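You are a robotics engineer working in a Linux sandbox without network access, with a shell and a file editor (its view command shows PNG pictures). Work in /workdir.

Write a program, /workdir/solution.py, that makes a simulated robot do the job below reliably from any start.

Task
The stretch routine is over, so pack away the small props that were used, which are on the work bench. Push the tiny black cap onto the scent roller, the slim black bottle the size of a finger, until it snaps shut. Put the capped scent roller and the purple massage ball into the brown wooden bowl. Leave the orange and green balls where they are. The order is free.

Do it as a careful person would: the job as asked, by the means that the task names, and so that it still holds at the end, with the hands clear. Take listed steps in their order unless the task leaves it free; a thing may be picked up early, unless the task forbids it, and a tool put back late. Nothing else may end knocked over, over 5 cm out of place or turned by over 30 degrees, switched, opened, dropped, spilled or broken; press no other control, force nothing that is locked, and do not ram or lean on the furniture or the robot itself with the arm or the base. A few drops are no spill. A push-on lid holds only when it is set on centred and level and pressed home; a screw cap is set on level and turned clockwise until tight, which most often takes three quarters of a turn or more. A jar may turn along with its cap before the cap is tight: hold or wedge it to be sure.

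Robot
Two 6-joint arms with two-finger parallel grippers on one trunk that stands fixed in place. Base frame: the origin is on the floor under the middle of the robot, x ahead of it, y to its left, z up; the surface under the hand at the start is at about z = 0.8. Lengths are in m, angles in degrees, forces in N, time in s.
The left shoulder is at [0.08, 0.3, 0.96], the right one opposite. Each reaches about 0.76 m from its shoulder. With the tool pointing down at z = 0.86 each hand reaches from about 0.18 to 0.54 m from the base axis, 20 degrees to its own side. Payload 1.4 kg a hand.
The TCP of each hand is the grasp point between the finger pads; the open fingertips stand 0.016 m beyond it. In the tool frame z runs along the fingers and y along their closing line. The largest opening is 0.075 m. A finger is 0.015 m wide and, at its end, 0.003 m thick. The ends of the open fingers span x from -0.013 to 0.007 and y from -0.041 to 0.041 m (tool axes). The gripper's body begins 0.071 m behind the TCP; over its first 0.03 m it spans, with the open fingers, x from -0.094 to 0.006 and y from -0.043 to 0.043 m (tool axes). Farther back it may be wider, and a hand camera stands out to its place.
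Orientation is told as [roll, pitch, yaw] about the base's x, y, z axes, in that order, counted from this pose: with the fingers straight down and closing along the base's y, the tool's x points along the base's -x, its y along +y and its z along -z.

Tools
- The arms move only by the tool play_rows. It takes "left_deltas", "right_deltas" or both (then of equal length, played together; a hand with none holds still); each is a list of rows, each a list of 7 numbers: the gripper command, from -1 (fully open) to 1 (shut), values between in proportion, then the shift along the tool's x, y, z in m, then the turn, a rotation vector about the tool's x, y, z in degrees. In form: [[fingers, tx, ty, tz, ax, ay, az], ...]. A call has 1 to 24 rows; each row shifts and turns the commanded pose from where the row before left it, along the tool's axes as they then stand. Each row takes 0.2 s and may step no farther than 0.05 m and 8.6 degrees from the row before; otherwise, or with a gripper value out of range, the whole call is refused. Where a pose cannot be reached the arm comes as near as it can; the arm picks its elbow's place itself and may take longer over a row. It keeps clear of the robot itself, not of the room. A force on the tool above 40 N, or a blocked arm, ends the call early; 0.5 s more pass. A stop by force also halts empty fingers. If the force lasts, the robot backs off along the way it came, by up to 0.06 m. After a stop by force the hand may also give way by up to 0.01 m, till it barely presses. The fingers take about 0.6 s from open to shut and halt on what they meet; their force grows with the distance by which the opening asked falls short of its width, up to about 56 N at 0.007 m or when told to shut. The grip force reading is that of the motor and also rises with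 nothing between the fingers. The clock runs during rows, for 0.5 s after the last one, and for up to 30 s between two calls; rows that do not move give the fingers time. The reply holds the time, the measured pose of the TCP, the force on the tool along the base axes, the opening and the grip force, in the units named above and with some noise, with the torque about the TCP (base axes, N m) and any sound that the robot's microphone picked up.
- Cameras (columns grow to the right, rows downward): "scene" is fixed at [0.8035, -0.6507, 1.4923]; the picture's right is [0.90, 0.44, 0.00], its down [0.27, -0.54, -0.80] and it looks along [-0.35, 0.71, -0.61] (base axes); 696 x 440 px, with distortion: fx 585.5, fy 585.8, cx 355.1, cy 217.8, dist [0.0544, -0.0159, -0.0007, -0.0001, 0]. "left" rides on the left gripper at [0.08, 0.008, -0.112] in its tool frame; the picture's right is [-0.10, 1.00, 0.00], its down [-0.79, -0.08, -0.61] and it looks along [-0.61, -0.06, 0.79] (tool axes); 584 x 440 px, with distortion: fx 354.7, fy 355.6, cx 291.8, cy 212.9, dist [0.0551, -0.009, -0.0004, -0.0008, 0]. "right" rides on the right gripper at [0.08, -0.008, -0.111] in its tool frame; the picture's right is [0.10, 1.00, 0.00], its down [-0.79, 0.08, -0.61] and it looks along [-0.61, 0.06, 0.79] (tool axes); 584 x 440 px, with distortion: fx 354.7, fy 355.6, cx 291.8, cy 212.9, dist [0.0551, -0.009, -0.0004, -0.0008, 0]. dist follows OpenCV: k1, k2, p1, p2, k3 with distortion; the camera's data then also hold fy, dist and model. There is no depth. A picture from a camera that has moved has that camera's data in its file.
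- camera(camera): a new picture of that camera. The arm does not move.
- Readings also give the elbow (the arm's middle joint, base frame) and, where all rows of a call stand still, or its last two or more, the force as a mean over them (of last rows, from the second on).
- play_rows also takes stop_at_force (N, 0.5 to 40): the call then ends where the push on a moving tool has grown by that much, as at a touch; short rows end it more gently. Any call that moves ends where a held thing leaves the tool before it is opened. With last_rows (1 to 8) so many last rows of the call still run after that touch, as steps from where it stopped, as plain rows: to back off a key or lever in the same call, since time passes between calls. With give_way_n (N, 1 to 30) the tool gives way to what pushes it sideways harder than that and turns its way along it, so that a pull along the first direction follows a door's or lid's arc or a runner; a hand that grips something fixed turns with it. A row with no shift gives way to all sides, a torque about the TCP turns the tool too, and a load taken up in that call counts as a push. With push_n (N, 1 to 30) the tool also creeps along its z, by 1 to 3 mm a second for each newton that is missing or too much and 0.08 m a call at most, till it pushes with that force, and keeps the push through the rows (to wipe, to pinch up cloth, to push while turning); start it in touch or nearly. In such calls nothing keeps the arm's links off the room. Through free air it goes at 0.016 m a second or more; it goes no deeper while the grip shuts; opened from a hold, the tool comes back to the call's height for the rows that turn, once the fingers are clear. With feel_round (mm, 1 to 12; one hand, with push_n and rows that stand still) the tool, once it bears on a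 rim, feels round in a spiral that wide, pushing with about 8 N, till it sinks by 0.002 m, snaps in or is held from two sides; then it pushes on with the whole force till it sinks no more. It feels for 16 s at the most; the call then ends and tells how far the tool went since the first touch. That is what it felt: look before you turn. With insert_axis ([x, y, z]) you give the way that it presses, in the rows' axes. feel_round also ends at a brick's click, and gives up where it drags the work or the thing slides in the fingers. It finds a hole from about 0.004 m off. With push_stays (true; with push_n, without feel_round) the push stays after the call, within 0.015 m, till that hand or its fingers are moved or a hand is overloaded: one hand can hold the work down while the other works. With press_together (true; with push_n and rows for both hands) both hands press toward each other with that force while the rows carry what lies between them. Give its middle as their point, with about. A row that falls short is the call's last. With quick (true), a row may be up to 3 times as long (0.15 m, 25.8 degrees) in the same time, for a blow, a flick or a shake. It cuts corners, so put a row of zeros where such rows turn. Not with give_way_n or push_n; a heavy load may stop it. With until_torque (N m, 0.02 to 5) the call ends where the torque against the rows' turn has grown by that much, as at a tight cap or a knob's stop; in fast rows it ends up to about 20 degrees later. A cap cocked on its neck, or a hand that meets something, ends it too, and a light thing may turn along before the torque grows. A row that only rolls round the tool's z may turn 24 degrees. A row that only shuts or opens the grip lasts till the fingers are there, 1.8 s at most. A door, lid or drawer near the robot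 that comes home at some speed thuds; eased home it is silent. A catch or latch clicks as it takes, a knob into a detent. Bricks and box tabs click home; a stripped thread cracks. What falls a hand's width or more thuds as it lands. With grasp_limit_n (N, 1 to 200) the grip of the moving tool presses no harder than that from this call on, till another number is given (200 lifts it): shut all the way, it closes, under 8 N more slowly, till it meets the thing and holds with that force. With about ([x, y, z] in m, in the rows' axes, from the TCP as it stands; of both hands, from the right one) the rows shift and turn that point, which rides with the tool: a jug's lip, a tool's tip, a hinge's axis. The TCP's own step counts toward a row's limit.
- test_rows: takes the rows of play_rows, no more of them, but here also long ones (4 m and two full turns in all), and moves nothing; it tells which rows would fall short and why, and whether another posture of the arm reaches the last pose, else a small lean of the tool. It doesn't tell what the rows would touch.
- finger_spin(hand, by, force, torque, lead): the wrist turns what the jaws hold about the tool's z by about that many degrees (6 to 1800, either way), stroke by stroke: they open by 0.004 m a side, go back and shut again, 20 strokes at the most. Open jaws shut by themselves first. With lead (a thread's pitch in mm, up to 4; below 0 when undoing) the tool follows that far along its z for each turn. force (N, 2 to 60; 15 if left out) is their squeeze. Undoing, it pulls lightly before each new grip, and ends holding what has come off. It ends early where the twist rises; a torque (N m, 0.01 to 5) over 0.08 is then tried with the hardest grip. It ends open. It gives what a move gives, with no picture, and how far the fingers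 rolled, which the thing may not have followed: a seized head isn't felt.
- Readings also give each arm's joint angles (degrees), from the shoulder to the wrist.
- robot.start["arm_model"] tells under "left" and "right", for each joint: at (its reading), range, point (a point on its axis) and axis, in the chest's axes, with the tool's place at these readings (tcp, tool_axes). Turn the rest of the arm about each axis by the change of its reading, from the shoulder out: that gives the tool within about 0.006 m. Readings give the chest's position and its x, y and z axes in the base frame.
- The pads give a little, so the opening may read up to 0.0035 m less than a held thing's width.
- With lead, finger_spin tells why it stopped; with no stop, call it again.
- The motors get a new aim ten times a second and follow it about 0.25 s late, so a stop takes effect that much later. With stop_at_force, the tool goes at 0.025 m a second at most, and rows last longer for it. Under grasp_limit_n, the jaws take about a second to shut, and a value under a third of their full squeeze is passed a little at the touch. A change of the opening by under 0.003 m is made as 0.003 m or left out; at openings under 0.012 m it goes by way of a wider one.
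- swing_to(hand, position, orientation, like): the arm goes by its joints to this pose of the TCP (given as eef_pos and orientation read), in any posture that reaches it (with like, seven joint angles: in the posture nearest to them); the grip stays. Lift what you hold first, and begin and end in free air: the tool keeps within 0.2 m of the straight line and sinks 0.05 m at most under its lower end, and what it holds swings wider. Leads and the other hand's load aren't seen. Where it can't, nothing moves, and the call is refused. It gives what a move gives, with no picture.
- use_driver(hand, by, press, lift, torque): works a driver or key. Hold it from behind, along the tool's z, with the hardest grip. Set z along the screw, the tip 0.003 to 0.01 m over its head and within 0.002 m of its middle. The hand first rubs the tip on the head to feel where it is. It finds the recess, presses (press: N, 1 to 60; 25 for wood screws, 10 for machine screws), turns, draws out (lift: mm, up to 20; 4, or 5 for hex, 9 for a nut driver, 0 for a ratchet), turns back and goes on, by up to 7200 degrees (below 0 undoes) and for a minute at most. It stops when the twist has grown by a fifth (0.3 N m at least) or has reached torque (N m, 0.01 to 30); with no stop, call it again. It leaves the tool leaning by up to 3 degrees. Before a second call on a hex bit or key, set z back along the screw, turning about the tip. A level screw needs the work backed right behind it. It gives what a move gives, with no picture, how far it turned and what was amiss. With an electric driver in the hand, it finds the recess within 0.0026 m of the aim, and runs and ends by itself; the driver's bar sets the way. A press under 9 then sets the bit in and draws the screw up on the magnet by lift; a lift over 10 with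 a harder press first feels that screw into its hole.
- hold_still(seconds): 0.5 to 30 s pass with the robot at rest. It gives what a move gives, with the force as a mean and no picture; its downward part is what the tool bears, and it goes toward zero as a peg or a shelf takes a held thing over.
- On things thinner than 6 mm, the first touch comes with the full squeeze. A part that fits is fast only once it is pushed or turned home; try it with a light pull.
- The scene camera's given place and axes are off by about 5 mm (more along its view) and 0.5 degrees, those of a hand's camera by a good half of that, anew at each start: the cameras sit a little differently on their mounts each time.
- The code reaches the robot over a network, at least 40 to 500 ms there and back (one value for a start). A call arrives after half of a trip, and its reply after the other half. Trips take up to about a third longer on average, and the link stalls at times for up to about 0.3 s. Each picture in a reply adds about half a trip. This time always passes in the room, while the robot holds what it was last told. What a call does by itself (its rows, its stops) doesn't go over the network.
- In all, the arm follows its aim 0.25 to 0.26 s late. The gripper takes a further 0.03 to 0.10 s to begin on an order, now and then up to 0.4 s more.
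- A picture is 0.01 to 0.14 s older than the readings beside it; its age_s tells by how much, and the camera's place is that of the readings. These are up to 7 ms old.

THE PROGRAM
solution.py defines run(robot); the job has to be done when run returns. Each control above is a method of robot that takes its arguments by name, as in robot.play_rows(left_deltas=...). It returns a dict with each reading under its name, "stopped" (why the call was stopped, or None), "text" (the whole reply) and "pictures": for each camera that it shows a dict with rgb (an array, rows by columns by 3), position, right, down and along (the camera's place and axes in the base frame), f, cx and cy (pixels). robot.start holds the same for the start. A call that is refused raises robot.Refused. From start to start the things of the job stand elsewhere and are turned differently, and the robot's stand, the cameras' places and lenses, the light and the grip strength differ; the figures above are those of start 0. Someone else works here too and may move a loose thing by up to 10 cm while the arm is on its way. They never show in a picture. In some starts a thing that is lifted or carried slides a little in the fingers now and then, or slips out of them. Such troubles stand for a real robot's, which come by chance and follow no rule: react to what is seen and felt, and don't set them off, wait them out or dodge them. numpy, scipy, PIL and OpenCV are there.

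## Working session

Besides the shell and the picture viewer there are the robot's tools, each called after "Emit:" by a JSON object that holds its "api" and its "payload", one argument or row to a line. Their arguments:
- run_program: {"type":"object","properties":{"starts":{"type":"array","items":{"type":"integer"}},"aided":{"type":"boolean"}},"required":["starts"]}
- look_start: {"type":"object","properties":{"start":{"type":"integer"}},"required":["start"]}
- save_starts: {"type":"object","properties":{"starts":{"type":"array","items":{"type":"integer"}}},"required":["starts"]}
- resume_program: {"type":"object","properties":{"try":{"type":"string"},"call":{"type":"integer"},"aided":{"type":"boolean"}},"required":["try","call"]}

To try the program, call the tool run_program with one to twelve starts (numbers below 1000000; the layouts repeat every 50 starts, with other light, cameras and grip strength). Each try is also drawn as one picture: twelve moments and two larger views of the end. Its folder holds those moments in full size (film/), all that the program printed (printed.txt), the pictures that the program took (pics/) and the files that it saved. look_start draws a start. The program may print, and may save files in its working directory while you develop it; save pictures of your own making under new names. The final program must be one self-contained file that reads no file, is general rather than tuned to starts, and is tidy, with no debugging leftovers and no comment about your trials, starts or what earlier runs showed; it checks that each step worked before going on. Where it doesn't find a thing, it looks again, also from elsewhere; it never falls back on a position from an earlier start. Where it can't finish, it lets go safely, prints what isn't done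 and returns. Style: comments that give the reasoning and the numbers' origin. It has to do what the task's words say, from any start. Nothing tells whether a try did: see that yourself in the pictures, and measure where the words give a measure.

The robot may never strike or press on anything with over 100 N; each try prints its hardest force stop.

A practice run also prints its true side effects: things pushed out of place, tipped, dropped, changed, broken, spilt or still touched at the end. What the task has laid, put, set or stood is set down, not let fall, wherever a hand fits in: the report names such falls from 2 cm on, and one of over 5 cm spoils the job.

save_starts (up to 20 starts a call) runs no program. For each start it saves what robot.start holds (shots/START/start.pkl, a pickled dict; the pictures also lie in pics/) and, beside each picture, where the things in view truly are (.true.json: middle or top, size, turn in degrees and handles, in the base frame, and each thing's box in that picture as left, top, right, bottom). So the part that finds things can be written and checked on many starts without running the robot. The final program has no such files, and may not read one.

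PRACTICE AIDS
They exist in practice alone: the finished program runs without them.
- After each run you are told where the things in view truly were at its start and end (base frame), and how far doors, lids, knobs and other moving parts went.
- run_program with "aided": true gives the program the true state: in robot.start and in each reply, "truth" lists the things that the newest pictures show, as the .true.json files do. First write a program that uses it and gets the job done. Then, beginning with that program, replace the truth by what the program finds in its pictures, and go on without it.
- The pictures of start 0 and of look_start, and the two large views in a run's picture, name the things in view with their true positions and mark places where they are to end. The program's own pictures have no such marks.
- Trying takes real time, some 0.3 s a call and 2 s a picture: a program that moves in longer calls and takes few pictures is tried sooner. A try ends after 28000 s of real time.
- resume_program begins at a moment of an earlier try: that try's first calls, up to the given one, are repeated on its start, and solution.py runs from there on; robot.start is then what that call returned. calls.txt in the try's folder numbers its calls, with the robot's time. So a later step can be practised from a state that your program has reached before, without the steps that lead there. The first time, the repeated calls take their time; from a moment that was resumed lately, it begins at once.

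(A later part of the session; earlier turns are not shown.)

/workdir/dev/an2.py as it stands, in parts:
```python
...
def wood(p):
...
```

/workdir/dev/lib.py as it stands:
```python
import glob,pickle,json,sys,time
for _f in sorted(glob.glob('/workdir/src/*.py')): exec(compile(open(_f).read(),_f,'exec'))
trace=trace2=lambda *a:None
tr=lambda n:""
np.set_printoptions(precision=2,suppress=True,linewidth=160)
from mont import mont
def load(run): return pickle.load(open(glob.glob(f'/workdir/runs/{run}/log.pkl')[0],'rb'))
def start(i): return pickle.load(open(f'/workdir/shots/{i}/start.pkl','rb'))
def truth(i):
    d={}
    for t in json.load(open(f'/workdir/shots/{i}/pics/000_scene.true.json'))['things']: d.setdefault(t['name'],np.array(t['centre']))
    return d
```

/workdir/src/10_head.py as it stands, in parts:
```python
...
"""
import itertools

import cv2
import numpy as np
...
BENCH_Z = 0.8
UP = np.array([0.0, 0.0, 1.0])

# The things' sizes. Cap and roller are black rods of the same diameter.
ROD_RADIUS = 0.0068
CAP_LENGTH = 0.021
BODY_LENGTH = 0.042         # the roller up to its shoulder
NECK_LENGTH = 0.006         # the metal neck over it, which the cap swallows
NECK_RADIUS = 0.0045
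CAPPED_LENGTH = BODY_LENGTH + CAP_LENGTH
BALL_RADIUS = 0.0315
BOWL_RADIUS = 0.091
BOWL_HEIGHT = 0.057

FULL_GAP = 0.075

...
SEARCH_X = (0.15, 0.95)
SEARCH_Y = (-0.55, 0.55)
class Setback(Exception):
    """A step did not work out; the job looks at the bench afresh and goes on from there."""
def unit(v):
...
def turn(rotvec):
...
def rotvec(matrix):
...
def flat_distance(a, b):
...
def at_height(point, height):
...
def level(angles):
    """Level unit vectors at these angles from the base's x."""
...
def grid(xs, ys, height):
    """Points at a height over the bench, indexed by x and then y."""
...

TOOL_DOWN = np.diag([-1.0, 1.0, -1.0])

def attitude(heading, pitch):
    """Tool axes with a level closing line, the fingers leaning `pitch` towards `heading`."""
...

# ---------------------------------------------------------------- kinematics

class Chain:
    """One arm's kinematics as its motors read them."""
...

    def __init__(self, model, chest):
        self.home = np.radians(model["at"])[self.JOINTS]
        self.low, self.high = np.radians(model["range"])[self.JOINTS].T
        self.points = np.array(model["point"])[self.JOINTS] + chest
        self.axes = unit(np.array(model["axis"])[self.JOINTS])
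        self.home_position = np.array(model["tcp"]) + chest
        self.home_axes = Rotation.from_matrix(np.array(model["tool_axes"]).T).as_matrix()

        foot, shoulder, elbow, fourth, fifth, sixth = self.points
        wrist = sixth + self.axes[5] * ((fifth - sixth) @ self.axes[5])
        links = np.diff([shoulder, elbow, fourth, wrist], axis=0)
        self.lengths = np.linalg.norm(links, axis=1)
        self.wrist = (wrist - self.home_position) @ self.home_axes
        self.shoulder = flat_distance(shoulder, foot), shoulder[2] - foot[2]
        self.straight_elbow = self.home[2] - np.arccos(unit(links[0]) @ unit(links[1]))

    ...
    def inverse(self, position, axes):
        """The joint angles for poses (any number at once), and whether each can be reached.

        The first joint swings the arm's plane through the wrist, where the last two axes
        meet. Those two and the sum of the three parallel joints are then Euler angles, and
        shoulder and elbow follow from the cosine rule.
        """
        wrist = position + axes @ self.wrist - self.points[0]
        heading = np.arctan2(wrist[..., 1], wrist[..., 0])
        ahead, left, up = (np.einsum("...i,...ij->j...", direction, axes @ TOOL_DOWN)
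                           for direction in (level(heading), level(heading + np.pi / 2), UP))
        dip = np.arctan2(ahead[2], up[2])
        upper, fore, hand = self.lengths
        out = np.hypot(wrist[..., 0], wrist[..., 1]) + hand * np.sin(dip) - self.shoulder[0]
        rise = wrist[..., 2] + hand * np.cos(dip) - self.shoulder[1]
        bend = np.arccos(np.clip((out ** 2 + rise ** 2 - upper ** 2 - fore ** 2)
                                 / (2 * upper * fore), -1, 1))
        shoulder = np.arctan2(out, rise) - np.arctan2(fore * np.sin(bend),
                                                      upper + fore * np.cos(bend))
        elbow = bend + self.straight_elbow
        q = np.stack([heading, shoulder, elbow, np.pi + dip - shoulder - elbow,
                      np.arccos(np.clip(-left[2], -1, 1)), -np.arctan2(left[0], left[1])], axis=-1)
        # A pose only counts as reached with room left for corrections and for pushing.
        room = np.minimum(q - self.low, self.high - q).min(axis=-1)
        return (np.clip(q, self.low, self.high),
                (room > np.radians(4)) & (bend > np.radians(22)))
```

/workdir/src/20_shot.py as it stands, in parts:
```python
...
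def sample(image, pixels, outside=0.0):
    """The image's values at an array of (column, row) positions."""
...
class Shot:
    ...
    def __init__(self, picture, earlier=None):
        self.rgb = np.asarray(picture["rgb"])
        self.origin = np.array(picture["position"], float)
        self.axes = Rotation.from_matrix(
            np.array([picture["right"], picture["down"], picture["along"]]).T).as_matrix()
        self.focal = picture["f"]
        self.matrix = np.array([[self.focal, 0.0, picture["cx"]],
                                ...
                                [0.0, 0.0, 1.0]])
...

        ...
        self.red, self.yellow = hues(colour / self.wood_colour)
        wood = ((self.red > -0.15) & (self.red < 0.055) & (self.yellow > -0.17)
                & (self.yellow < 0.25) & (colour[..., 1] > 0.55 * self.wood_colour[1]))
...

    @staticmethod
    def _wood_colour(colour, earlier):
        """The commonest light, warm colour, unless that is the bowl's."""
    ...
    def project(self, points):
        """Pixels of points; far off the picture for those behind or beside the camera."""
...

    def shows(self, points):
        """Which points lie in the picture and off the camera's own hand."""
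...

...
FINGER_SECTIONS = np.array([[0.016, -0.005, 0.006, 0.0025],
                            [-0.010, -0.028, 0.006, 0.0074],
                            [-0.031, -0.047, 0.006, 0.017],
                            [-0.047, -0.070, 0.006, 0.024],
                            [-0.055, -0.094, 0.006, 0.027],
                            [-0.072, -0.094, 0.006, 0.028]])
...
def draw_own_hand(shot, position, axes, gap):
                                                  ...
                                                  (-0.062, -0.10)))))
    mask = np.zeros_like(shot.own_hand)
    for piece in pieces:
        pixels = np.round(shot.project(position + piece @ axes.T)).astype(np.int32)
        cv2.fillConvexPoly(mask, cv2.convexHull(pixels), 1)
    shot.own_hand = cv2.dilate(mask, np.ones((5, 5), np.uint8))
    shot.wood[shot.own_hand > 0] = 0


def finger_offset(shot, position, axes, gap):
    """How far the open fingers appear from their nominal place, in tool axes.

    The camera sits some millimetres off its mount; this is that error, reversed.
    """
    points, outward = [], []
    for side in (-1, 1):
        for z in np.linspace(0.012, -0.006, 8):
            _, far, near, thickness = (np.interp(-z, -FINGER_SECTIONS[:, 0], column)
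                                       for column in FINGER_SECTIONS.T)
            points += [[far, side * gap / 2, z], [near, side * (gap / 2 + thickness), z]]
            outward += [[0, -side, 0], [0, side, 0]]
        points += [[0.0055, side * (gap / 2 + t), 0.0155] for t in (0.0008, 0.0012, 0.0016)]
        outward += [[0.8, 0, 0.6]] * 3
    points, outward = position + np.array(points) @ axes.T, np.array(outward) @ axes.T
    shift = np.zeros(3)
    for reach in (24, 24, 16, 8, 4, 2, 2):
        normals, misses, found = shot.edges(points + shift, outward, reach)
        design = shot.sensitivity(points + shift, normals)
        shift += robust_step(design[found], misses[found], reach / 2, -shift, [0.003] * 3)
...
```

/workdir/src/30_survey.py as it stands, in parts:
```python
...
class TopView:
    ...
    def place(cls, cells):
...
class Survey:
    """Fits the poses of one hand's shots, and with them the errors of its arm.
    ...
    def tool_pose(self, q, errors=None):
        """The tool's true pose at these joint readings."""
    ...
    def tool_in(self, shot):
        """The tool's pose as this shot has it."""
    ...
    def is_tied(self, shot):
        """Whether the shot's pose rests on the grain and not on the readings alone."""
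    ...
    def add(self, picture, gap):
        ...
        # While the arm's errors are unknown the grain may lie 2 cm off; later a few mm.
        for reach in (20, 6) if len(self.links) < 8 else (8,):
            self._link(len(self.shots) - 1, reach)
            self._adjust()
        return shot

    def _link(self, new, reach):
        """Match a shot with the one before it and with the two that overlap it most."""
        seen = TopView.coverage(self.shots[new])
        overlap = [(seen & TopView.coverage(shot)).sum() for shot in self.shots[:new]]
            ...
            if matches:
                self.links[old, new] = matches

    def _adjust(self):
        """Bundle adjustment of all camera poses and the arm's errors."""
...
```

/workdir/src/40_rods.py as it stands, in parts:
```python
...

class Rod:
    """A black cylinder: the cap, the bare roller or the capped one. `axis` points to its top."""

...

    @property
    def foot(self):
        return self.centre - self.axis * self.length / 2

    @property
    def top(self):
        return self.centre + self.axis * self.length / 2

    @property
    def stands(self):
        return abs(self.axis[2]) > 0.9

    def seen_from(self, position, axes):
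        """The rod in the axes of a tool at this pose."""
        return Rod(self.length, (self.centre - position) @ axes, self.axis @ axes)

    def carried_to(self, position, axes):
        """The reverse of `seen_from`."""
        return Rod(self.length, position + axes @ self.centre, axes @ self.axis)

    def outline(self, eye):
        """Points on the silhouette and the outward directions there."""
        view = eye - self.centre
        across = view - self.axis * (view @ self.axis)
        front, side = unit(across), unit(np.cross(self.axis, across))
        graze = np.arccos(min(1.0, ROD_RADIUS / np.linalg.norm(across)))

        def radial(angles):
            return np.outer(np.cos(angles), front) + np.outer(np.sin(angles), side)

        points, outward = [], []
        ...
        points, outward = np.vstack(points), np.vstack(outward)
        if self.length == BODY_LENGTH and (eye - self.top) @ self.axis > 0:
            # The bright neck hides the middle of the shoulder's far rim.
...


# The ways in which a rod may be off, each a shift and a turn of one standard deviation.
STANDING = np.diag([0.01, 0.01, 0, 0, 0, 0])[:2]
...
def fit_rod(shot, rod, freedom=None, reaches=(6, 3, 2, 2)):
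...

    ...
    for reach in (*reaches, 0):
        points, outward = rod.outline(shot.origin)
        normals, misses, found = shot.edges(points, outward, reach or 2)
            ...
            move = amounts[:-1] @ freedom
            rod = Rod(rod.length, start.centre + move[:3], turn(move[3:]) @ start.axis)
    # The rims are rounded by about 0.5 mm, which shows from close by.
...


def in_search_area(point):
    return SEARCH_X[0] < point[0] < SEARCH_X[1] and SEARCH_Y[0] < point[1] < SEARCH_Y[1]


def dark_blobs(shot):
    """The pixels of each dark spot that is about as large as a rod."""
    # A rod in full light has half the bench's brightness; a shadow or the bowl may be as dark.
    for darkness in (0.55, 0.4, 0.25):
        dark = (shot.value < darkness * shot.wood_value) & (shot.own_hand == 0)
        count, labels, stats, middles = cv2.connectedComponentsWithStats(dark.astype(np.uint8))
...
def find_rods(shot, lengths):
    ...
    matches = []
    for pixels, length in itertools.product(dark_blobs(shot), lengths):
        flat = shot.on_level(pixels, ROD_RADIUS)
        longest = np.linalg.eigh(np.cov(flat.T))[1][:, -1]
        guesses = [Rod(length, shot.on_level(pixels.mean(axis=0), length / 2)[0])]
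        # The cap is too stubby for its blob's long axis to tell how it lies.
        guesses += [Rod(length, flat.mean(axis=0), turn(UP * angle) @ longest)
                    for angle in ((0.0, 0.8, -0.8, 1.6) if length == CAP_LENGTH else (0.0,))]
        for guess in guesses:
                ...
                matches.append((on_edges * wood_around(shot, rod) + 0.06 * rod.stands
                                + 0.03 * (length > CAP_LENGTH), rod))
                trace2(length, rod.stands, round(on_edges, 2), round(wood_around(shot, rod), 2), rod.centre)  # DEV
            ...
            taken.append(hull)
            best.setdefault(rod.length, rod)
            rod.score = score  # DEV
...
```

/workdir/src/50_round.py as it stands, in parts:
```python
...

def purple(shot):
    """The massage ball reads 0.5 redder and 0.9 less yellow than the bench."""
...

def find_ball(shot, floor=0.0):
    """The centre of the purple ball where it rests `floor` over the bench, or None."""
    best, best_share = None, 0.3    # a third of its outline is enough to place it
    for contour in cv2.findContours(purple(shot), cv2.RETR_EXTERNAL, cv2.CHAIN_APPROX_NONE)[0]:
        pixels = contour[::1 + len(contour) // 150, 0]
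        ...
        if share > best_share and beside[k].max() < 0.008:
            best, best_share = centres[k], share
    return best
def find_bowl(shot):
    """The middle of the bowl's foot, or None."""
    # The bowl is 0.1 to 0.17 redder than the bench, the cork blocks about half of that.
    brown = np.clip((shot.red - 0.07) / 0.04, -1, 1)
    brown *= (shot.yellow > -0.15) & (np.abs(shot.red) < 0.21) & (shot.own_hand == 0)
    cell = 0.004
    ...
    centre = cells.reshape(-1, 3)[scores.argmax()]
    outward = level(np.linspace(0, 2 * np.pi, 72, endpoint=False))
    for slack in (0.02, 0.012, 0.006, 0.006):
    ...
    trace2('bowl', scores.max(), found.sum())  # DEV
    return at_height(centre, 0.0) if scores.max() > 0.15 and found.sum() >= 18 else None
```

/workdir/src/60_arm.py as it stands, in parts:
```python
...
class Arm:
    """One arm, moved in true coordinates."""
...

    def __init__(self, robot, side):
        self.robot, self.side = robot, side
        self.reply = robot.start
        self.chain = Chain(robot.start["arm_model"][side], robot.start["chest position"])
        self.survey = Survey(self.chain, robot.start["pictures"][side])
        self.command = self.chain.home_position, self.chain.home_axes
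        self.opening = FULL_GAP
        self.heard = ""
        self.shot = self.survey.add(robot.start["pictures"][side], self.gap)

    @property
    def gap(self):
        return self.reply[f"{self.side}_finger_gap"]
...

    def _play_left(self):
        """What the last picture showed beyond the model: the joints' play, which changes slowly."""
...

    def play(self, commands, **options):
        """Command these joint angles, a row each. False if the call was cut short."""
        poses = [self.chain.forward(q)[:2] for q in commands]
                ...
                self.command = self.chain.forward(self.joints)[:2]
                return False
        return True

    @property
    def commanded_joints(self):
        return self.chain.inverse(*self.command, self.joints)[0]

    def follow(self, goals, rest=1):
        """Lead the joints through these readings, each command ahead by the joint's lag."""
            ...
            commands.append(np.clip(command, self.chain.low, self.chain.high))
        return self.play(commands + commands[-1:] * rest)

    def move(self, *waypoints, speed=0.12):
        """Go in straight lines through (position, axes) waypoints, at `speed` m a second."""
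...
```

```bash
cd /workdir && python3 - <<'E'
p='src/10_head.py';s=open(p).read()
a=s.index("# The things' sizes.");b=s.index('FULL_GAP =')
s=s[:a]+'''# The things' sizes; a length runs along the axis that is upright when the thing stands.
Kind = namedtuple("Kind", "name radius length")
ROD_RADIUS = 0.0068
CAP = Kind("cap", ROD_RADIUS, 0.021)
ROLLER = Kind("scent roller", ROD_RADIUS, 0.042)    # up to its shoulder
NECK = Kind("neck", 0.0045, 0.006)                  # the metal tip, which the cap swallows
CAPPED = Kind("capped scent roller", ROD_RADIUS, ROLLER.length + CAP.length)
BALL = Kind("purple ball", 0.0315, 0.063)
BOWL = Kind("bowl", 0.091, 0.057)
BOWL_FLOOR = 0.006
BOWL_INSIDE = [0.05, 0.075, 0.085], [BOWL_FLOOR, 0.028, BOWL.length]    # radii and heights

'''+s[b:]
s=s.replace("import itertools\n","import itertools\nfrom collections import namedtuple\n")
s=s.replace('''TOOL_DOWN =''','''def in_search_area(point):
    return SEARCH_X[0] < point[0] < SEARCH_X[1] and SEARCH_Y[0] < point[1] < SEARCH_Y[1]


def circle(count):
    return np.arange(count) * 2 * np.pi / count


TOOL_DOWN =''')
s=s.replace('''# ---------------------------------------------------------------- kinematics''','''class Thing:
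    """A thing at a place. `axis` points to its top."""

    def __init__(self, kind, centre, axis=UP):
        self.kind, self.centre, self.axis = kind, np.asarray(centre, float), axis

    @classmethod
    def standing(cls, kind, place):
        return cls(kind, at_height(place, kind.length / 2))

    @property
    def foot(self):
        return self.centre - self.axis * self.kind.length / 2

    @property
    def top(self):
        return self.centre + self.axis * self.kind.length / 2

    @property
    def stands(self):
        return abs(self.axis[2]) > 0.9

    def seen_from(self, position, axes):
        """The thing in the axes of a tool at this pose."""
        return Thing(self.kind, (self.centre - position) @ axes, self.axis @ axes)

    def carried_to(self, position, axes):
        """The reverse of `seen_from`."""
        return Thing(self.kind, position + axes @ self.centre, axes @ self.axis)

    def surface(self):
        """Rings of points on a rod or the ball."""
        ring = level(circle(12))[:, :2] @ np.linalg.svd([self.axis])[2][1:]
        along = np.linspace(-1, 1, 7)
        width = np.ones_like(along)
        if self.kind is BALL:
            along, width = np.sin(along * np.pi / 2), np.cos(along * np.pi / 2)
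        return np.vstack([self.centre + a * self.kind.length / 2 * self.axis
                          + w * self.kind.radius * ring for a, w in zip(along, width)])


# ---------------------------------------------------------------- kinematics''')
s=s.replace("/ (2 * upper * fore), -1, 1))","/ (2 * upper * fore), -1, np.cos(np.radians(10))))")
open(p,'w').write(s)

p='src/40_rods.py';s=open(p).read()
a=s.index('class Rod:');b=s.index('    def outline');c=s.index('# The ways in which')
body='\n'.join(l[4:] if l.startswith('    ') else l for l in s[b:c].split('\n')).replace('def outline(self, eye)','def outline(rod, eye)').replace('self.length == BODY_LENGTH','rod.kind is ROLLER').replace('self.length','rod.kind.length').replace('self.','rod.').replace('NECK_RADIUS','NECK.radius').replace("on the silhouette","on a rod's silhouette")
s=s[:a]+body+s[c:]
s=s.replace('rod.outline(shot.origin)','outline(rod, shot.origin)').replace('Rod(rod.length','Thing(rod.kind').replace('Rod(length','Thing(kind').replace('lengths','kinds').replace('pixels, length in','pixels, kind in').replace(' length / 2',' kind.length / 2').replace('length == CAP_LENGTH','kind is CAP').replace('length > CAP_LENGTH','kind is not CAP').replace('rod.length, rod','rod.kind, rod')
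open(p,'w').write(s)
p='src/50_round.py';s=open(p).read()
s=s.replace('BALL_RADIUS','BALL.radius').replace('BOWL_RADIUS','BOWL.radius').replace('BOWL_HEIGHT','BOWL.length').replace('best, best_share = centres[k], share','best, best_share = Thing(BALL, centres[k]), share').replace('return at_height(centre, 0.0) if','return Thing.standing(BOWL, centre) if').replace('np.linspace(0, 2 * np.pi, 72, endpoint=False)','circle(72)').replace('The centre of the purple','The purple').replace("The middle of the bowl's foot, or None","The bowl, placed by its rim, or None")
open(p,'w').write(s)

p='src/20_shot.py';s=open(p).read()
s=s.replace('''    def shows(self''','''    def hide(self, points):
        """Mark the hull of these points as covered by the robot."""
        hull = cv2.convexHull(np.round(self.project(points)).astype(np.int32))
        cv2.fillConvexPoly(self.own_hand, hull, 1)
        cv2.polylines(self.own_hand, [hull], True, 1, thickness=4)
        self.wood[self.own_hand > 0] = 0

    def shows(self''')
a=s.index('    mask = np.zeros_like(shot.own_hand)');b=s.index('def finger_offset')
s=s[:a]+'''    for piece in pieces:
        shot.hide(position + piece @ axes.T)


def finger_section(z):
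    return [np.interp(-z, -FINGER_SECTIONS[:, 0], column) for column in FINGER_SECTIONS.T[1:]]


def hand_points(*gaps):
    """Points on the hand, in tool axes, with the fingers at each of these openings."""
    points = []
    for z in (0.016, 0.008, 0.0, -0.01, -0.02, -0.031, -0.043, -0.055):
        far, near, thickness = finger_section(z)
        xs = np.linspace(far, near, 2 + int((near - far) / 0.016))
        ys = [side * (gap / 2 + t) for side in (-1, 1) for gap in gaps for t in (0.0, thickness)]
        points += itertools.product(xs, ys, [z])
    # The gripper's body, the wrist, the camera's strut and the camera.
    points += itertools.product(np.linspace(-0.094, 0.006, 6), np.linspace(-0.055, 0.055, 7),
                                [-0.066])
    points += itertools.product([-0.094, -0.044, 0.006], [-0.045, 0.0, 0.045], [-0.1, -0.14, -0.18])
    points += itertools.product([0.02, 0.04, 0.06], [-0.012, 0.012], [-0.108])
    points += itertools.product([0.078, 0.102], [-0.024, -0.008, 0.008, 0.024], [-0.113, -0.137])
    return np.array(points)


'''+s[b:]
s=s.replace('''            _, far, near, thickness = (np.interp(-z, -FINGER_SECTIONS[:, 0], column)
                                       for column in FINGER_SECTIONS.T)
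''','''            far, near, thickness = finger_section(z)
''')
open(p,'w').write(s)
p='src/30_survey.py';s=open(p).read()
s=s.replace('''            self._adjust()
        return shot''','''            self._adjust()
        return shot''').replace('''        for reach in (20, 6) if len(self.links) < 8 else (8,):
            self._link(len(self.shots) - 1, reach)
            self._adjust()
''','''        settled = len(self.links) >= 8
        if settled:
            self._link(8)
        if not (settled and self.is_tied(shot)):
            self._link(20)
            self._link(6)
''').replace('''    def _link(self, new, reach):
        """Match a shot with the one before it and with the two that overlap it most."""
''','''    def _link(self, reach):
        """Match the newest shot with the one before it and the two that overlap it most."""
        new = len(self.shots) - 1
''').replace('''                self.links[old, new] = matches
''','''                self.links[old, new] = matches
        self._adjust()
''')
open(p,'w').write(s)
E
cat > src/55_plan.py <<'E'
# ---------------------------------------------------------------- room for the hand

class Relief:
    """A height map of all that stands on the bench."""

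    CELL = 0.002
    MARGINS = np.array([0.0, 0.004, 0.01, 0.02])
    CELLS = grid(np.arange(*SEARCH_X, CELL), np.arange(*SEARCH_Y, CELL), 0.0)
    CLUTTER_HEIGHT = 0.066      # the timer with its keys, the tallest thing near the props

    def __init__(self, things, shots):
        # Clutter is where some shot shows a foreign colour and none shows the bare bench.
        self.bare, foreign = np.zeros((2,) + self.CELLS.shape[:2], bool)
        for shot in shots:
            pixels = shot.project(self.CELLS)
            self.bare |= sample(shot.bench, pixels) > 0
            foreign |= sample(shot.foreign, pixels) > 0
        clutter = cv2.morphologyEx((foreign & ~self.bare).astype(np.uint8), cv2.MORPH_OPEN,
                                   np.ones((5, 5), np.uint8))
        heights = (clutter * self.CLUTTER_HEIGHT).astype(np.float32)
        for thing in things:
            heights = np.maximum(heights, self._heights_of(thing), dtype=np.float32)
        self.layers = np.stack([cv2.dilate(heights, cv2.getStructuringElement(
            cv2.MORPH_ELLIPSE, (1 + 2 * round(margin / self.CELL),) * 2))
            for margin in self.MARGINS], axis=-1)

    def _heights_of(self, thing):
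        offsets = (self.CELLS - thing.centre) * [1, 1, 0]
        half = thing.kind.length / 2 + NECK.length * (thing.kind is ROLLER)
        if not thing.stands:
            along = offsets @ thing.axis
            across = np.linalg.norm(offsets - along[..., None] * thing.axis, axis=-1)
            return ((np.abs(along) < half) & (across < ROD_RADIUS)) * (
                thing.centre[2] - BENCH_Z + ROD_RADIUS)
        radius = np.linalg.norm(offsets, axis=-1)
        if thing.kind is BOWL:
            return np.interp(radius, *BOWL_INSIDE) * (radius < BOWL.radius)
        if thing.kind is BALL:
            half = np.sqrt(np.maximum(BALL.radius ** 2 - radius ** 2, 0.0))
        return (radius < thing.kind.radius) * (thing.centre[2] - BENCH_Z + half)

    def intrusion(self, positions, axes, points):
        """For each pose and margin, how far the tool's points lie under the widened relief."""
        world = positions[:, None] + points @ axes.transpose(0, 2, 1)
        index = np.round((world - self.CELLS[0, 0])[..., :2] / self.CELL).astype(int)
        index = np.clip(index, 0, np.array(self.bare.shape) - 1)
        return (self.layers[index[..., 0], index[..., 1]] - (world[..., 2:] - BENCH_Z)).max(axis=1)

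    def crowding(self, positions, axes, points):
        """What it costs to bring the points so near to things; endless where they might touch."""
        depths = self.intrusion(positions, axes, points)
        near = np.clip(depths[:, 2:] + 0.6 * self.MARGINS[2:], 0.0, 0.02) @ [150.0, 50.0]
        return np.where(depths[:, 1] < -0.001, near, np.inf)


def cheapest(costs, extra):
    """The index where costs plus extra(indices) is least, and that sum.

    The extra is dear to work out, so it is only asked for while it could still matter.
    """
    best, least = None, np.inf
    order = np.argsort(costs)
    for batch in np.array_split(order, 1 + len(order) // 200):
        if not costs[batch[0]] < least:
            break
        totals = costs[batch] + extra(batch)
        if totals.min() < least:
            best, least = batch[totals.argmin()], totals.min()
    return best, least


def spins(count):
    """Turns about z that divide the circle."""
    return Rotation.from_rotvec(np.outer(circle(count), UP)).as_matrix()


Plan = namedtuple("Plan", "position axes cost")
Grasp = namedtuple("Grasp", "position axes cost width")


def open_gap(width):
    """The opening with which to come down on a thing: a centimetre of room on either side."""
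    return min(width + 0.02, FULL_GAP)


def release_gap(width):
    return min(width + 0.01, FULL_GAP)


def grasps(thing):
    """All ways to take a thing with a level closing line, without regard to reach or room."""
    width = 2 * thing.kind.radius
    if thing.kind is BALL:
        headings, point, pad = circle(24), thing.centre, [-0.005, 0.0, 0.0]
    elif thing.stands:
        # Near its top, which keeps the camera off the bench and the cap's rim free.
        height = thing.kind.length - (0.007 if thing.kind is CAP else 0.009)
        headings, point, pad = circle(24), at_height(thing.centre, height), [-0.001, 0.0, 0.009]
    else:
        headings = np.arctan2(thing.axis[1], thing.axis[0]) + circle(2)
        point, pad = thing.centre, [0.0, 0.0, 0.0125]
    tips = hand_points(width)
    for heading, pitch in itertools.product(headings, np.radians(np.arange(-50, 61, 5))):
        axes = attitude(heading, pitch)
        position = point - axes @ pad
        position[2] = max(position[2], BENCH_Z + 0.0015 - (tips @ axes[2]).min())
        yield Grasp(position, axes, 0.0, width)


def plan_grasp(arm, relief, thing, onward):
    """The best grasp, or None; `onward` tells what a thing so held costs at the next step."""
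    options = list(grasps(thing))
    positions, axes, costs, widths = (np.array(column) for column in zip(*options))
    points = hand_points(widths[0], open_gap(widths[0]))
    costs = costs + arm.strain(positions, axes) + relief.crowding(positions, axes, points)
    best = None
    for k in np.argsort(costs):
        if not costs[k] < (best.cost if best else np.inf):
            break
        total = costs[k] + onward(thing.seen_from(positions[k], axes[k]))
        if total < (best.cost if best else np.inf):
            best = options[k]._replace(cost=total)
    return best


def upright(held, axes):
    """The tool's axes, turned the least that makes the held rod stand."""
    axis = axes @ held.axis
    about = np.cross(axis, UP) + 1e-9 * axes[:, 1]
    return turn(unit(about) * np.arccos(np.clip(axis[2], -1, 1))) @ axes


def plan_stand(arm, relief, held, feet):
    """The best pose that holds a rod upright with its foot at one of `feet`."""
    axes = np.tile(spins(24) @ upright(held, TOOL_DOWN), (len(feet), 1, 1))
    positions = np.repeat(feet, 24, axis=0) - axes @ held.foot
    points = hand_points(open_gap(2 * ROD_RADIUS))
    k, cost = cheapest(arm.strain(positions, axes),
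                       lambda batch: relief.crowding(positions[batch], axes[batch], points))
    return Plan(positions[k], axes[k], cost)


def plan_lay(arm, relief, held, spots):
    """The best pose that lays the held thing down over one of `spots`, with the least fall."""
    leans = [attitude(arm.heading(spots[0]) + np.radians(aside), np.radians(pitch))
             for aside in (0, -25, 25, -55, 55, -90, 90, 180)
             for pitch in range(10 * bool(aside), 61, 10)]
    attitudes = (np.array(leans)[:, None] @ spins(18)).reshape(-1, 3, 3)
    axes = np.tile(attitudes, (len(spots), 1, 1))
    positions = np.repeat(spots, len(attitudes), axis=0) - axes @ held.centre
    positions[:, 2] += relief.intrusion(positions, axes, held.surface())[:, 0]
    # Where the hand does not fit in, the thing is let go a little higher.
    positions = np.vstack([positions + UP * lift for lift in (0.0, 0.008, 0.016, 0.028)])
    axes = np.tile(axes, (4, 1, 1))
    heights = (positions + axes @ held.centre)[:, 2]
    falls = heights - heights.min()
    costs = arm.strain(positions, axes) + np.where(falls < 0.04, (falls / 0.007) ** 2, np.inf)
    points = hand_points(release_gap(2 * held.kind.radius))
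    k, cost = cheapest(costs, lambda batch: relief.crowding(positions[batch], axes[batch], points))
    trace('   lay fall', None if k is None else falls[k], cost)  # DEV
    return Plan(positions[k], axes[k], cost)


def spots_in(bowl):
    return bowl.centre + np.vstack([np.zeros(3)]
                                   + [r * level(circle(8)) for r in (0.018, 0.035, 0.05)])


E
python3 - <<'E'
p='/workdir/src/60_arm.py';s=open(p).read()
a=s.index('    def __init__');b=s.index('    @property\n    def gap')
s=s[:a]+'''    def __init__(self, robot, side):
        self.robot, self.side = robot, side
        self.reply = robot.start
        self.chain = Chain(robot.start["arm_model"][side], robot.start["chest position"])
        self.base = self.chain.points[0]
        self.survey = Survey(self.chain, robot.start["pictures"][side])
        self.command = self.chain.home_position, self.chain.home_axes
        self.opening = FULL_GAP
        self.held = None        # in tool axes
        self._take_in(robot.start["pictures"][side])

'''+s[b:]
a=s.index('    def _play_left');b=s.index('    def play(')
s=s[:a]+'''    @property
    def pose(self):
        position, axes = self.survey.tool_pose(self.joints)
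        return position + self.slack, self.twist @ axes

    def _take_in(self, picture):
        self.shot = self.survey.add(picture, self.gap)
        # What the picture shows beyond the arm's model is backlash, which stays for a while.
        position, axes = self.survey.tool_in(self.shot)
        modelled, modelled_axes = self.survey.tool_pose(self.joints)
        self.slack, self.twist = position - modelled, axes @ modelled_axes.T
        return self.shot

    def look(self):
        return self._take_in(self.robot.camera(camera=self.side)["pictures"][self.side])

    def heading(self, point):
        return np.arctan2(point[1] - self.base[1], point[0] - self.base[0])

    def joints_for(self, position, axes):
        return self.survey.joints_for(position - self.slack, self.twist.T @ axes)

    def strain(self, positions, axes):
        """How awkward poses are: 1 for a lean of 35 degrees or the like, endless out of reach."""
        q, reached = self.joints_for(positions, axes)
        lean = np.degrees(np.arccos(np.clip(-axes[..., 2, 2], -1, 1)))
        sideways, roll = np.degrees(q[..., 4]) - 90, np.degrees(q[..., 5])
        return np.where(reached, (lean / 35) ** 2 + (sideways / 30) ** 2 + (roll / 80) ** 2, np.inf)

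'''+s[b:]
s=s.replace('''a row each. False if the call was cut short."""''','''a row each."""''')
s=s.replace('''                return False
        return True

    @property
    def commanded_joints(self):
        return self.chain.inverse(*self.command, self.joints)[0]
''','''                raise Setback(f"the {self.side} arm stopped: {self.reply['stopped']}")
''')
s=s.replace("        return self.play(commands + commands[-1:] * rest)","        self.play(commands + commands[-1:])").replace("goals, rest=1","goals")
s=s[:s.index('    def move(')]+'''    def move(self, *waypoints, speed=0.05):
        """Go in straight lines through (position, axes) waypoints, at `speed` m a second."""
        position, axes = self.pose
        goals = []
        for goal, goal_axes in waypoints:
            swing = rotvec(axes.T @ goal_axes)
            rows = 1 + int(max(np.linalg.norm(goal - position), 0.25 * np.linalg.norm(swing))
                           / (0.2 * speed))
            goals += [self.joints_for(position + (goal - position) * part,
                                      axes @ turn(swing * part))[0]
                      for part in np.arange(1, rows + 1) / rows]
            position, axes = goal, goal_axes
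        self.follow(goals)
        trace('   moved; miss', (self.pose[0] - position) * 1e3, np.degrees(self.joints - goals[-1]), 'q', np.degrees(self.joints).round(), 'F', self.push)  # DEV

    def shift(self, by, speed=0.05):
        position, axes = self.pose
        self.move((position + by, axes), speed=speed)

    def set_gap(self, opening, **options):
        self.opening = opening
        self.play([self.chain.inverse(*self.command)[0]] * 2, **options)


'''
open(p,'w').write(s)
p='/workdir/src/20_shot.py';s=open(p).read()
a=s.index('        wood = ((self.red > -0.15)');b=s.index('    @staticmethod\n    def _wood_colour')
s=s[:a]+'''        bench = (self.red > -0.15) & (self.red < 0.055) & (np.abs(self.yellow - 0.04) < 0.21)
        lit = (bench & (colour[..., 1] > 0.55 * self.wood_colour[1])).astype(np.uint8)
        square = np.ones((5, 5), np.uint8)
        self.wood = cv2.erode(cv2.morphologyEx(lit, cv2.MORPH_CLOSE, square), square)
        self.bench = (bench & (self.value > 0.3 * self.wood_value)).astype(np.uint8)
        # Not the bench, not the grey robot, and neither the ball's purple nor the bowl's brown.
        grey = (self.red > -0.2) & (self.red < 0.04) & (self.yellow < 0.0)
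        self.purple = (self.red > 0.25) & (self.yellow < -0.62) & (self.red < -0.9 * self.yellow)
        self.brown = (self.yellow > -0.1) & (self.yellow < 0.5) & (np.abs(self.red) < 0.21)
        self.foreign = (~(bench | grey | self.purple | self.brown)).astype(np.uint8)

'''+s[b:]
s=s.replace("        self.wood[self.own_hand > 0] = 0\n","        for mask in (self.wood, self.bench, self.foreign):\n            mask[self.own_hand > 0] = 0\n")
open(p,'w').write(s)
p='/workdir/src/50_round.py';s=open(p).read()
a=s.index('def purple');b=s.index('def find_ball')
s=s[:a]+s[b:]
s=s.replace("    for contour in cv2.findContours(purple(shot),","    purple = cv2.morphologyEx(shot.purple.astype(np.uint8), cv2.MORPH_OPEN, np.ones((3, 3)))\n    for contour in cv2.findContours(purple,")
s=s.replace("(shot.yellow > -0.15) & (np.abs(shot.red) < 0.21) & (shot.own_hand == 0)","shot.brown & (shot.own_hand == 0)")
open(p,'w').write(s)
E
cd /workdir/dev; cat > t9.py <<'E'
from lib import *
import lib
class R: pass
def desc(arm,p):
    if p is None or not np.isfinite(p.cost): return 'NONE'
    q=np.degrees(arm.joints_for(p.position,p.axes)[0]);return 'c%.1f l%d s%d r%d'%(p.cost,np.degrees(np.arccos(-p.axes[2,2]))+.5,q[4]-90,q[5])
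for i in range(40):
    t=time.time();r=R();r.start=start(i);A=Arm(r,'right');L=Arm(r,'left');T=truth(i)
    cap,rol,ball,bowl=[Thing.standing(k,T[n]) for k,n in ((CAP,'roller cap'),(ROLLER,'scent roller'),(BALL,'massage ball'),(BOWL,'ball bowl'))]
    r1=Relief([rol,ball,bowl],[A.shot]);r2=Relief([ball,bowl],[A.shot])
    g=plan_grasp(A,r1,cap,lambda h:2*plan_stand(A,r2,h,[rol.top]).cost)
    s='cap '+desc(A,g)+(' -> '+desc(A,plan_stand(A,r2,cap.seen_from(g.position,g.axes),[rol.top])) if g else '')
    falls=[];lib.trace=lambda *a:falls.append(a[1])
    ax=attitude(0,np.radians(55));c=Thing.standing(CAPPED,[.5,0]);h=c.seen_from(at_height(c.centre,.054)-ax@[-.001,0,.009],ax)
    p=plan_lay(L,r2,h,spots_in(bowl));s+=' | lay '+desc(L,p)
    c=h.carried_to(p.position,p.axes);c=Thing(CAPPED,at_height(c.centre,.013),unit(c.axis*[1,1,0]))
    g=plan_grasp(L,Relief([bowl],[L.shot]),ball,lambda h:0);s+=' | ball '+desc(L,g)
    p=plan_lay(L,Relief([bowl,c],[]),Thing(BALL,[-.005,0,0]),spots_in(bowl));s+=' -> '+desc(L,p)
    print(i,s,(np.array(falls,float)*1e3).round(),'%.2f %.0fs'%(flat_distance(bowl.centre,L.base),time.time()-t))
E
python3 t9.py
```

```text
0 cap c2.1 l0 s0 r-4 -> c0.9 l0 s0 r-77 | lay c5.0 l20 s10 r-87 | ball c0.0 l0 s0 r6 -> c2.4 l20 s0 r21 [11.  4.] 0.58 1s
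1 cap c2.8 l30 s-1 r-1 -> c0.7 l30 s-2 r-3 | lay c3.6 l10 s9 r-60 | ball c0.6 l20 s10 r31 -> c0.9 l10 s0 r20 [12.  0.] 0.45 1s
2 cap c2.1 l25 s-2 r-5 -> c0.5 l25 s-1 r-2 | lay c6.7 l30 s-1 r76 | ball c0.2 l15 s2 r5 -> c3.0 l30 s1 r0 [16.  1.] 0.63 1s
3 cap c1.0 l15 s-1 r-3 -> c0.2 l15 s0 r3 | lay c4.5 l10 s10 r-97 | ball c1.0 l35 s2 r0 -> c2.1 l20 s1 r-18 [12.  8.] 0.54 1s
4 cap c2.8 l30 s-1 r-2 -> c0.7 l30 s0 r0 | lay c4.4 l20 s17 r-55 | ball c0.3 l20 s-2 r-6 -> c1.8 l20 s0 r0 [11.  7.] 0.54 1s
5 cap NONE | lay c12.2 l50 s-16 r-76 | ball c0.5 l25 s3 r4 -> c7.9 l60 s1 r0 [19. 11.] 0.72 1s
6 cap c0.3 l0 s0 r5 -> c0.0 l0 s0 r-6 | lay c4.9 l20 s-9 r88 | ball c0.0 l5 s1 r-2 -> c1.3 l20 s0 r0 [11.  4.] 0.57 1s
7 cap c1.2 l15 s-1 r-3 -> c0.3 l15 s-5 r-20 | lay c4.1 l10 s9 r-80 | ball c0.5 l25 s-2 r-4 -> c1.3 l10 s-4 r-40 [12.  3.] 0.51 1s
8 cap c3.7 l35 s1 r3 -> c1.0 l35 s2 r4 | lay c5.6 l20 s1 r-113 | ball c0.0 l0 s0 r-4 -> c1.9 l30 s0 r0 [11.  1.] 0.61 1s
9 cap c4.6 l40 s0 r1 -> c1.3 l40 s-2 r-2 | lay c9.2 l40 s16 r101 | ball c0.0 l0 s0 r6 -> c5.5 l60 s1 r1 [14.  7.] 0.69 1s
10 cap c3.7 l35 s-4 r-4 -> c1.0 l35 s-4 r-5 | lay c6.1 l20 s0 r95 | ball c0.0 l0 s1 r-6 -> c2.3 l40 s0 r18 [13.  0.] 0.62 1s
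11 cap c1.0 l0 s0 r3 -> c0.0 l0 s0 r4 | lay c2.9 l10 s0 r0 | ball c0.2 l15 s1 r6 -> c1.1 l10 s-8 r-31 [12.  3.] 0.38 1s
12 cap c0.3 l0 s0 r-4 -> c0.0 l0 s0 r0 | lay c2.8 l10 s0 r0 | ball c0.0 l0 s0 r-2 -> c1.1 l10 s-8 r-31 [12.  3.] 0.32 1s
13 cap c2.9 l30 s-3 r-4 -> c0.8 l30 s2 r6 | lay c6.6 l30 s2 r-76 | ball c0.0 l0 s0 r-2 -> c3.3 l30 s0 r20 [16.  2.] 0.63 1s
14 cap c2.1 l25 s1 r3 -> c0.5 l25 s1 r4 | lay c4.9 l20 s11 r-68 | ball c0.7 l30 s2 r1 -> c1.5 l20 s0 r0 [13.  6.] 0.56 1s
15 cap c1.5 l20 s0 r3 -> c0.3 l20 s1 r4 | lay c3.8 l10 s9 r-60 | ball c0.8 l30 s3 r5 -> c0.8 l10 s0 r0 [12.  3.] 0.49 1s
16 cap c1.5 l20 s2 r7 -> c0.3 l20 s0 r0 | lay c4.9 l20 s9 r-68 | ball c0.5 l25 s0 r1 -> c1.6 l20 s0 r0 [13.  6.] 0.57 1s
17 cap c1.5 l20 s0 r3 -> c0.3 l20 s-1 r-3 | lay c4.9 l20 s-9 r88 | ball c0.3 l20 s3 r4 -> c2.1 l30 s1 r19 [11.  5.] 0.59 1s
18 cap c6.9 l50 s-4 r-3 -> c2.1 l50 s-4 r-3 | lay c8.1 l40 s-16 r-99 | ball c0.0 l0 s0 r2 -> c5.5 l60 s0 r1 [14.  7.] 0.69 1s
19 cap c2.9 l30 s-3 r-4 -> c0.8 l30 s3 r6 | lay c7.2 l40 s-1 r76 | ball c0.0 l0 s1 r-4 -> c4.4 l50 s1 r0 [14.  3.] 0.66 1s
20 cap c3.7 l35 s2 r3 -> c1.0 l35 s1 r2 | lay c7.1 l40 s3 r-74 | ball c2.6 l55 s-1 r0 -> c3.2 l40 s0 r1 [14.  0.] 0.66 1s
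21 cap c4.7 l40 s0 r1 -> c1.3 l40 s5 r6 | lay c6.1 l20 s0 r94 | ball c0.2 l15 s0 r-2 -> c2.3 l40 s0 r18 [13.  0.] 0.63 1s
22 cap c2.8 l30 s0 r0 -> c0.7 l30 s0 r0 | lay c3.6 l10 s9 r-60 | ball c0.2 l10 s4 r26 -> c0.8 l0 s0 r19 [12.  1.] 0.46 1s
23 cap c5.7 l45 s2 r3 -> c1.7 l45 s3 r4 | lay c4.7 l10 s-7 r98 | ball c0.2 l15 s0 r-8 -> c1.6 l30 s13 r23 [12.  1.] 0.56 1s
24 cap c2.1 l25 s-2 r-4 -> c0.5 l25 s-2 r-5 | lay c18.7 l60 s-25 r-35 | ball c0.5 l25 s-1 r-3 -> c23.8 l60 s0 r0 [26. 31.] 0.76 1s
25 cap c1.0 l15 s-1 r-3 -> c0.2 l15 s1 r6 | lay c4.6 l10 s8 r-96 | ball c0.2 l15 s0 r-5 -> c1.5 l30 s0 r-17 [12.  1.] 0.54 1s
26 cap c0.3 l0 s0 r3 -> c0.0 l0 s0 r-6 | lay c2.9 l10 s0 r1 | ball c0.3 l20 s2 r2 -> c1.1 l10 s9 r16 [12.  3.] 0.33 1s
27 cap c10.0 l60 s1 r1 -> c2.9 l60 s-2 r-1 | lay c7.1 l40 s3 r-74 | ball c1.0 l35 s1 r3 -> c2.8 l40 s0 r0 [14.  0.] 0.65 1s
28 cap c3.7 l35 s2 r3 -> c1.0 l35 s0 r1 | lay c4.4 l10 s8 r-76 | ball c0.1 l10 s0 r-1 -> c1.5 l30 s0 r1 [12.  1.] 0.53 1s
29 cap c2.8 l30 s-3 r-4 -> c0.7 l30 s1 r3 | lay c4.4 l10 s9 r-77 | ball c0.2 l15 s0 r-7 -> c1.0 l20 s1 r0 [12.  0.] 0.53 1s
30 cap c0.3 l0 s0 r3 -> c0.0 l0 s0 r6 | lay c2.9 l10 s0 r1 | ball c0.0 l0 s1 r8 -> c1.1 l10 s9 r16 [12.  3.] 0.34 1s
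31 cap c2.1 l25 s1 r3 -> c0.5 l25 s-3 r-6 | lay c5.6 l20 s1 r-113 | ball c0.0 l0 s0 r2 -> c1.9 l30 s0 r0 [11.  1.] 0.61 1s
32 cap c6.3 l35 s-33 r-68 -> c1.0 l35 s3 r5 | lay c4.7 l10 s-7 r98 | ball c0.7 l30 s-1 r-5 -> c1.6 l30 s14 r23 [12.  1.] 0.55 1s
33 cap c2.8 l30 s1 r3 -> c0.7 l30 s-1 r-2 | lay c7.1 l40 s3 r-74 | ball c2.6 l55 s1 r1 -> c3.2 l40 s0 r0 [14.  0.] 0.65 1s
34 cap c4.6 l40 s-2 r-1 -> c1.3 l40 s-3 r-3 | lay c4.0 l10 s-10 r82 | ball c0.1 l10 s0 r0 -> c1.5 l10 s-1 r55 [12.  3.] 0.51 1s
35 cap c0.3 l0 s0 r3 -> c0.0 l0 s0 r5 | lay c2.9 l10 s0 r0 | ball c0.0 l5 s0 r-5 -> c1.1 l0 s0 r-51 [12.  1.] 0.35 1s
36 cap c2.1 l25 s0 r1 -> c0.5 l25 s1 r4 | lay c3.4 l10 s0 r-35 | ball c0.3 l20 s1 r1 -> c0.8 l10 s4 r23 [12.  3.] 0.42 1s
37 cap c0.6 l10 s0 r-3 -> c0.1 l10 s0 r3 | lay c2.9 l10 s1 r1 | ball c0.3 l20 s3 r4 -> c1.0 l0 s1 r53 [12.  1.] 0.40 1s
38 cap c0.6 l10 s0 r5 -> c0.1 l10 s0 r-2 | lay c3.6 l10 s9 r-60 | ball c0.3 l20 s1 r4 -> c0.7 l0 s0 r20 [12.  1.] 0.46 1s
39 cap c5.7 l45 s-4 r-4 -> c1.7 l45 s5 r6 | lay c5.6 l20 s1 r-113 | ball c5.3 l60 s-14 r-8 -> c2.1 l30 s0 r0 [11.  1.] 0.61 1s
```

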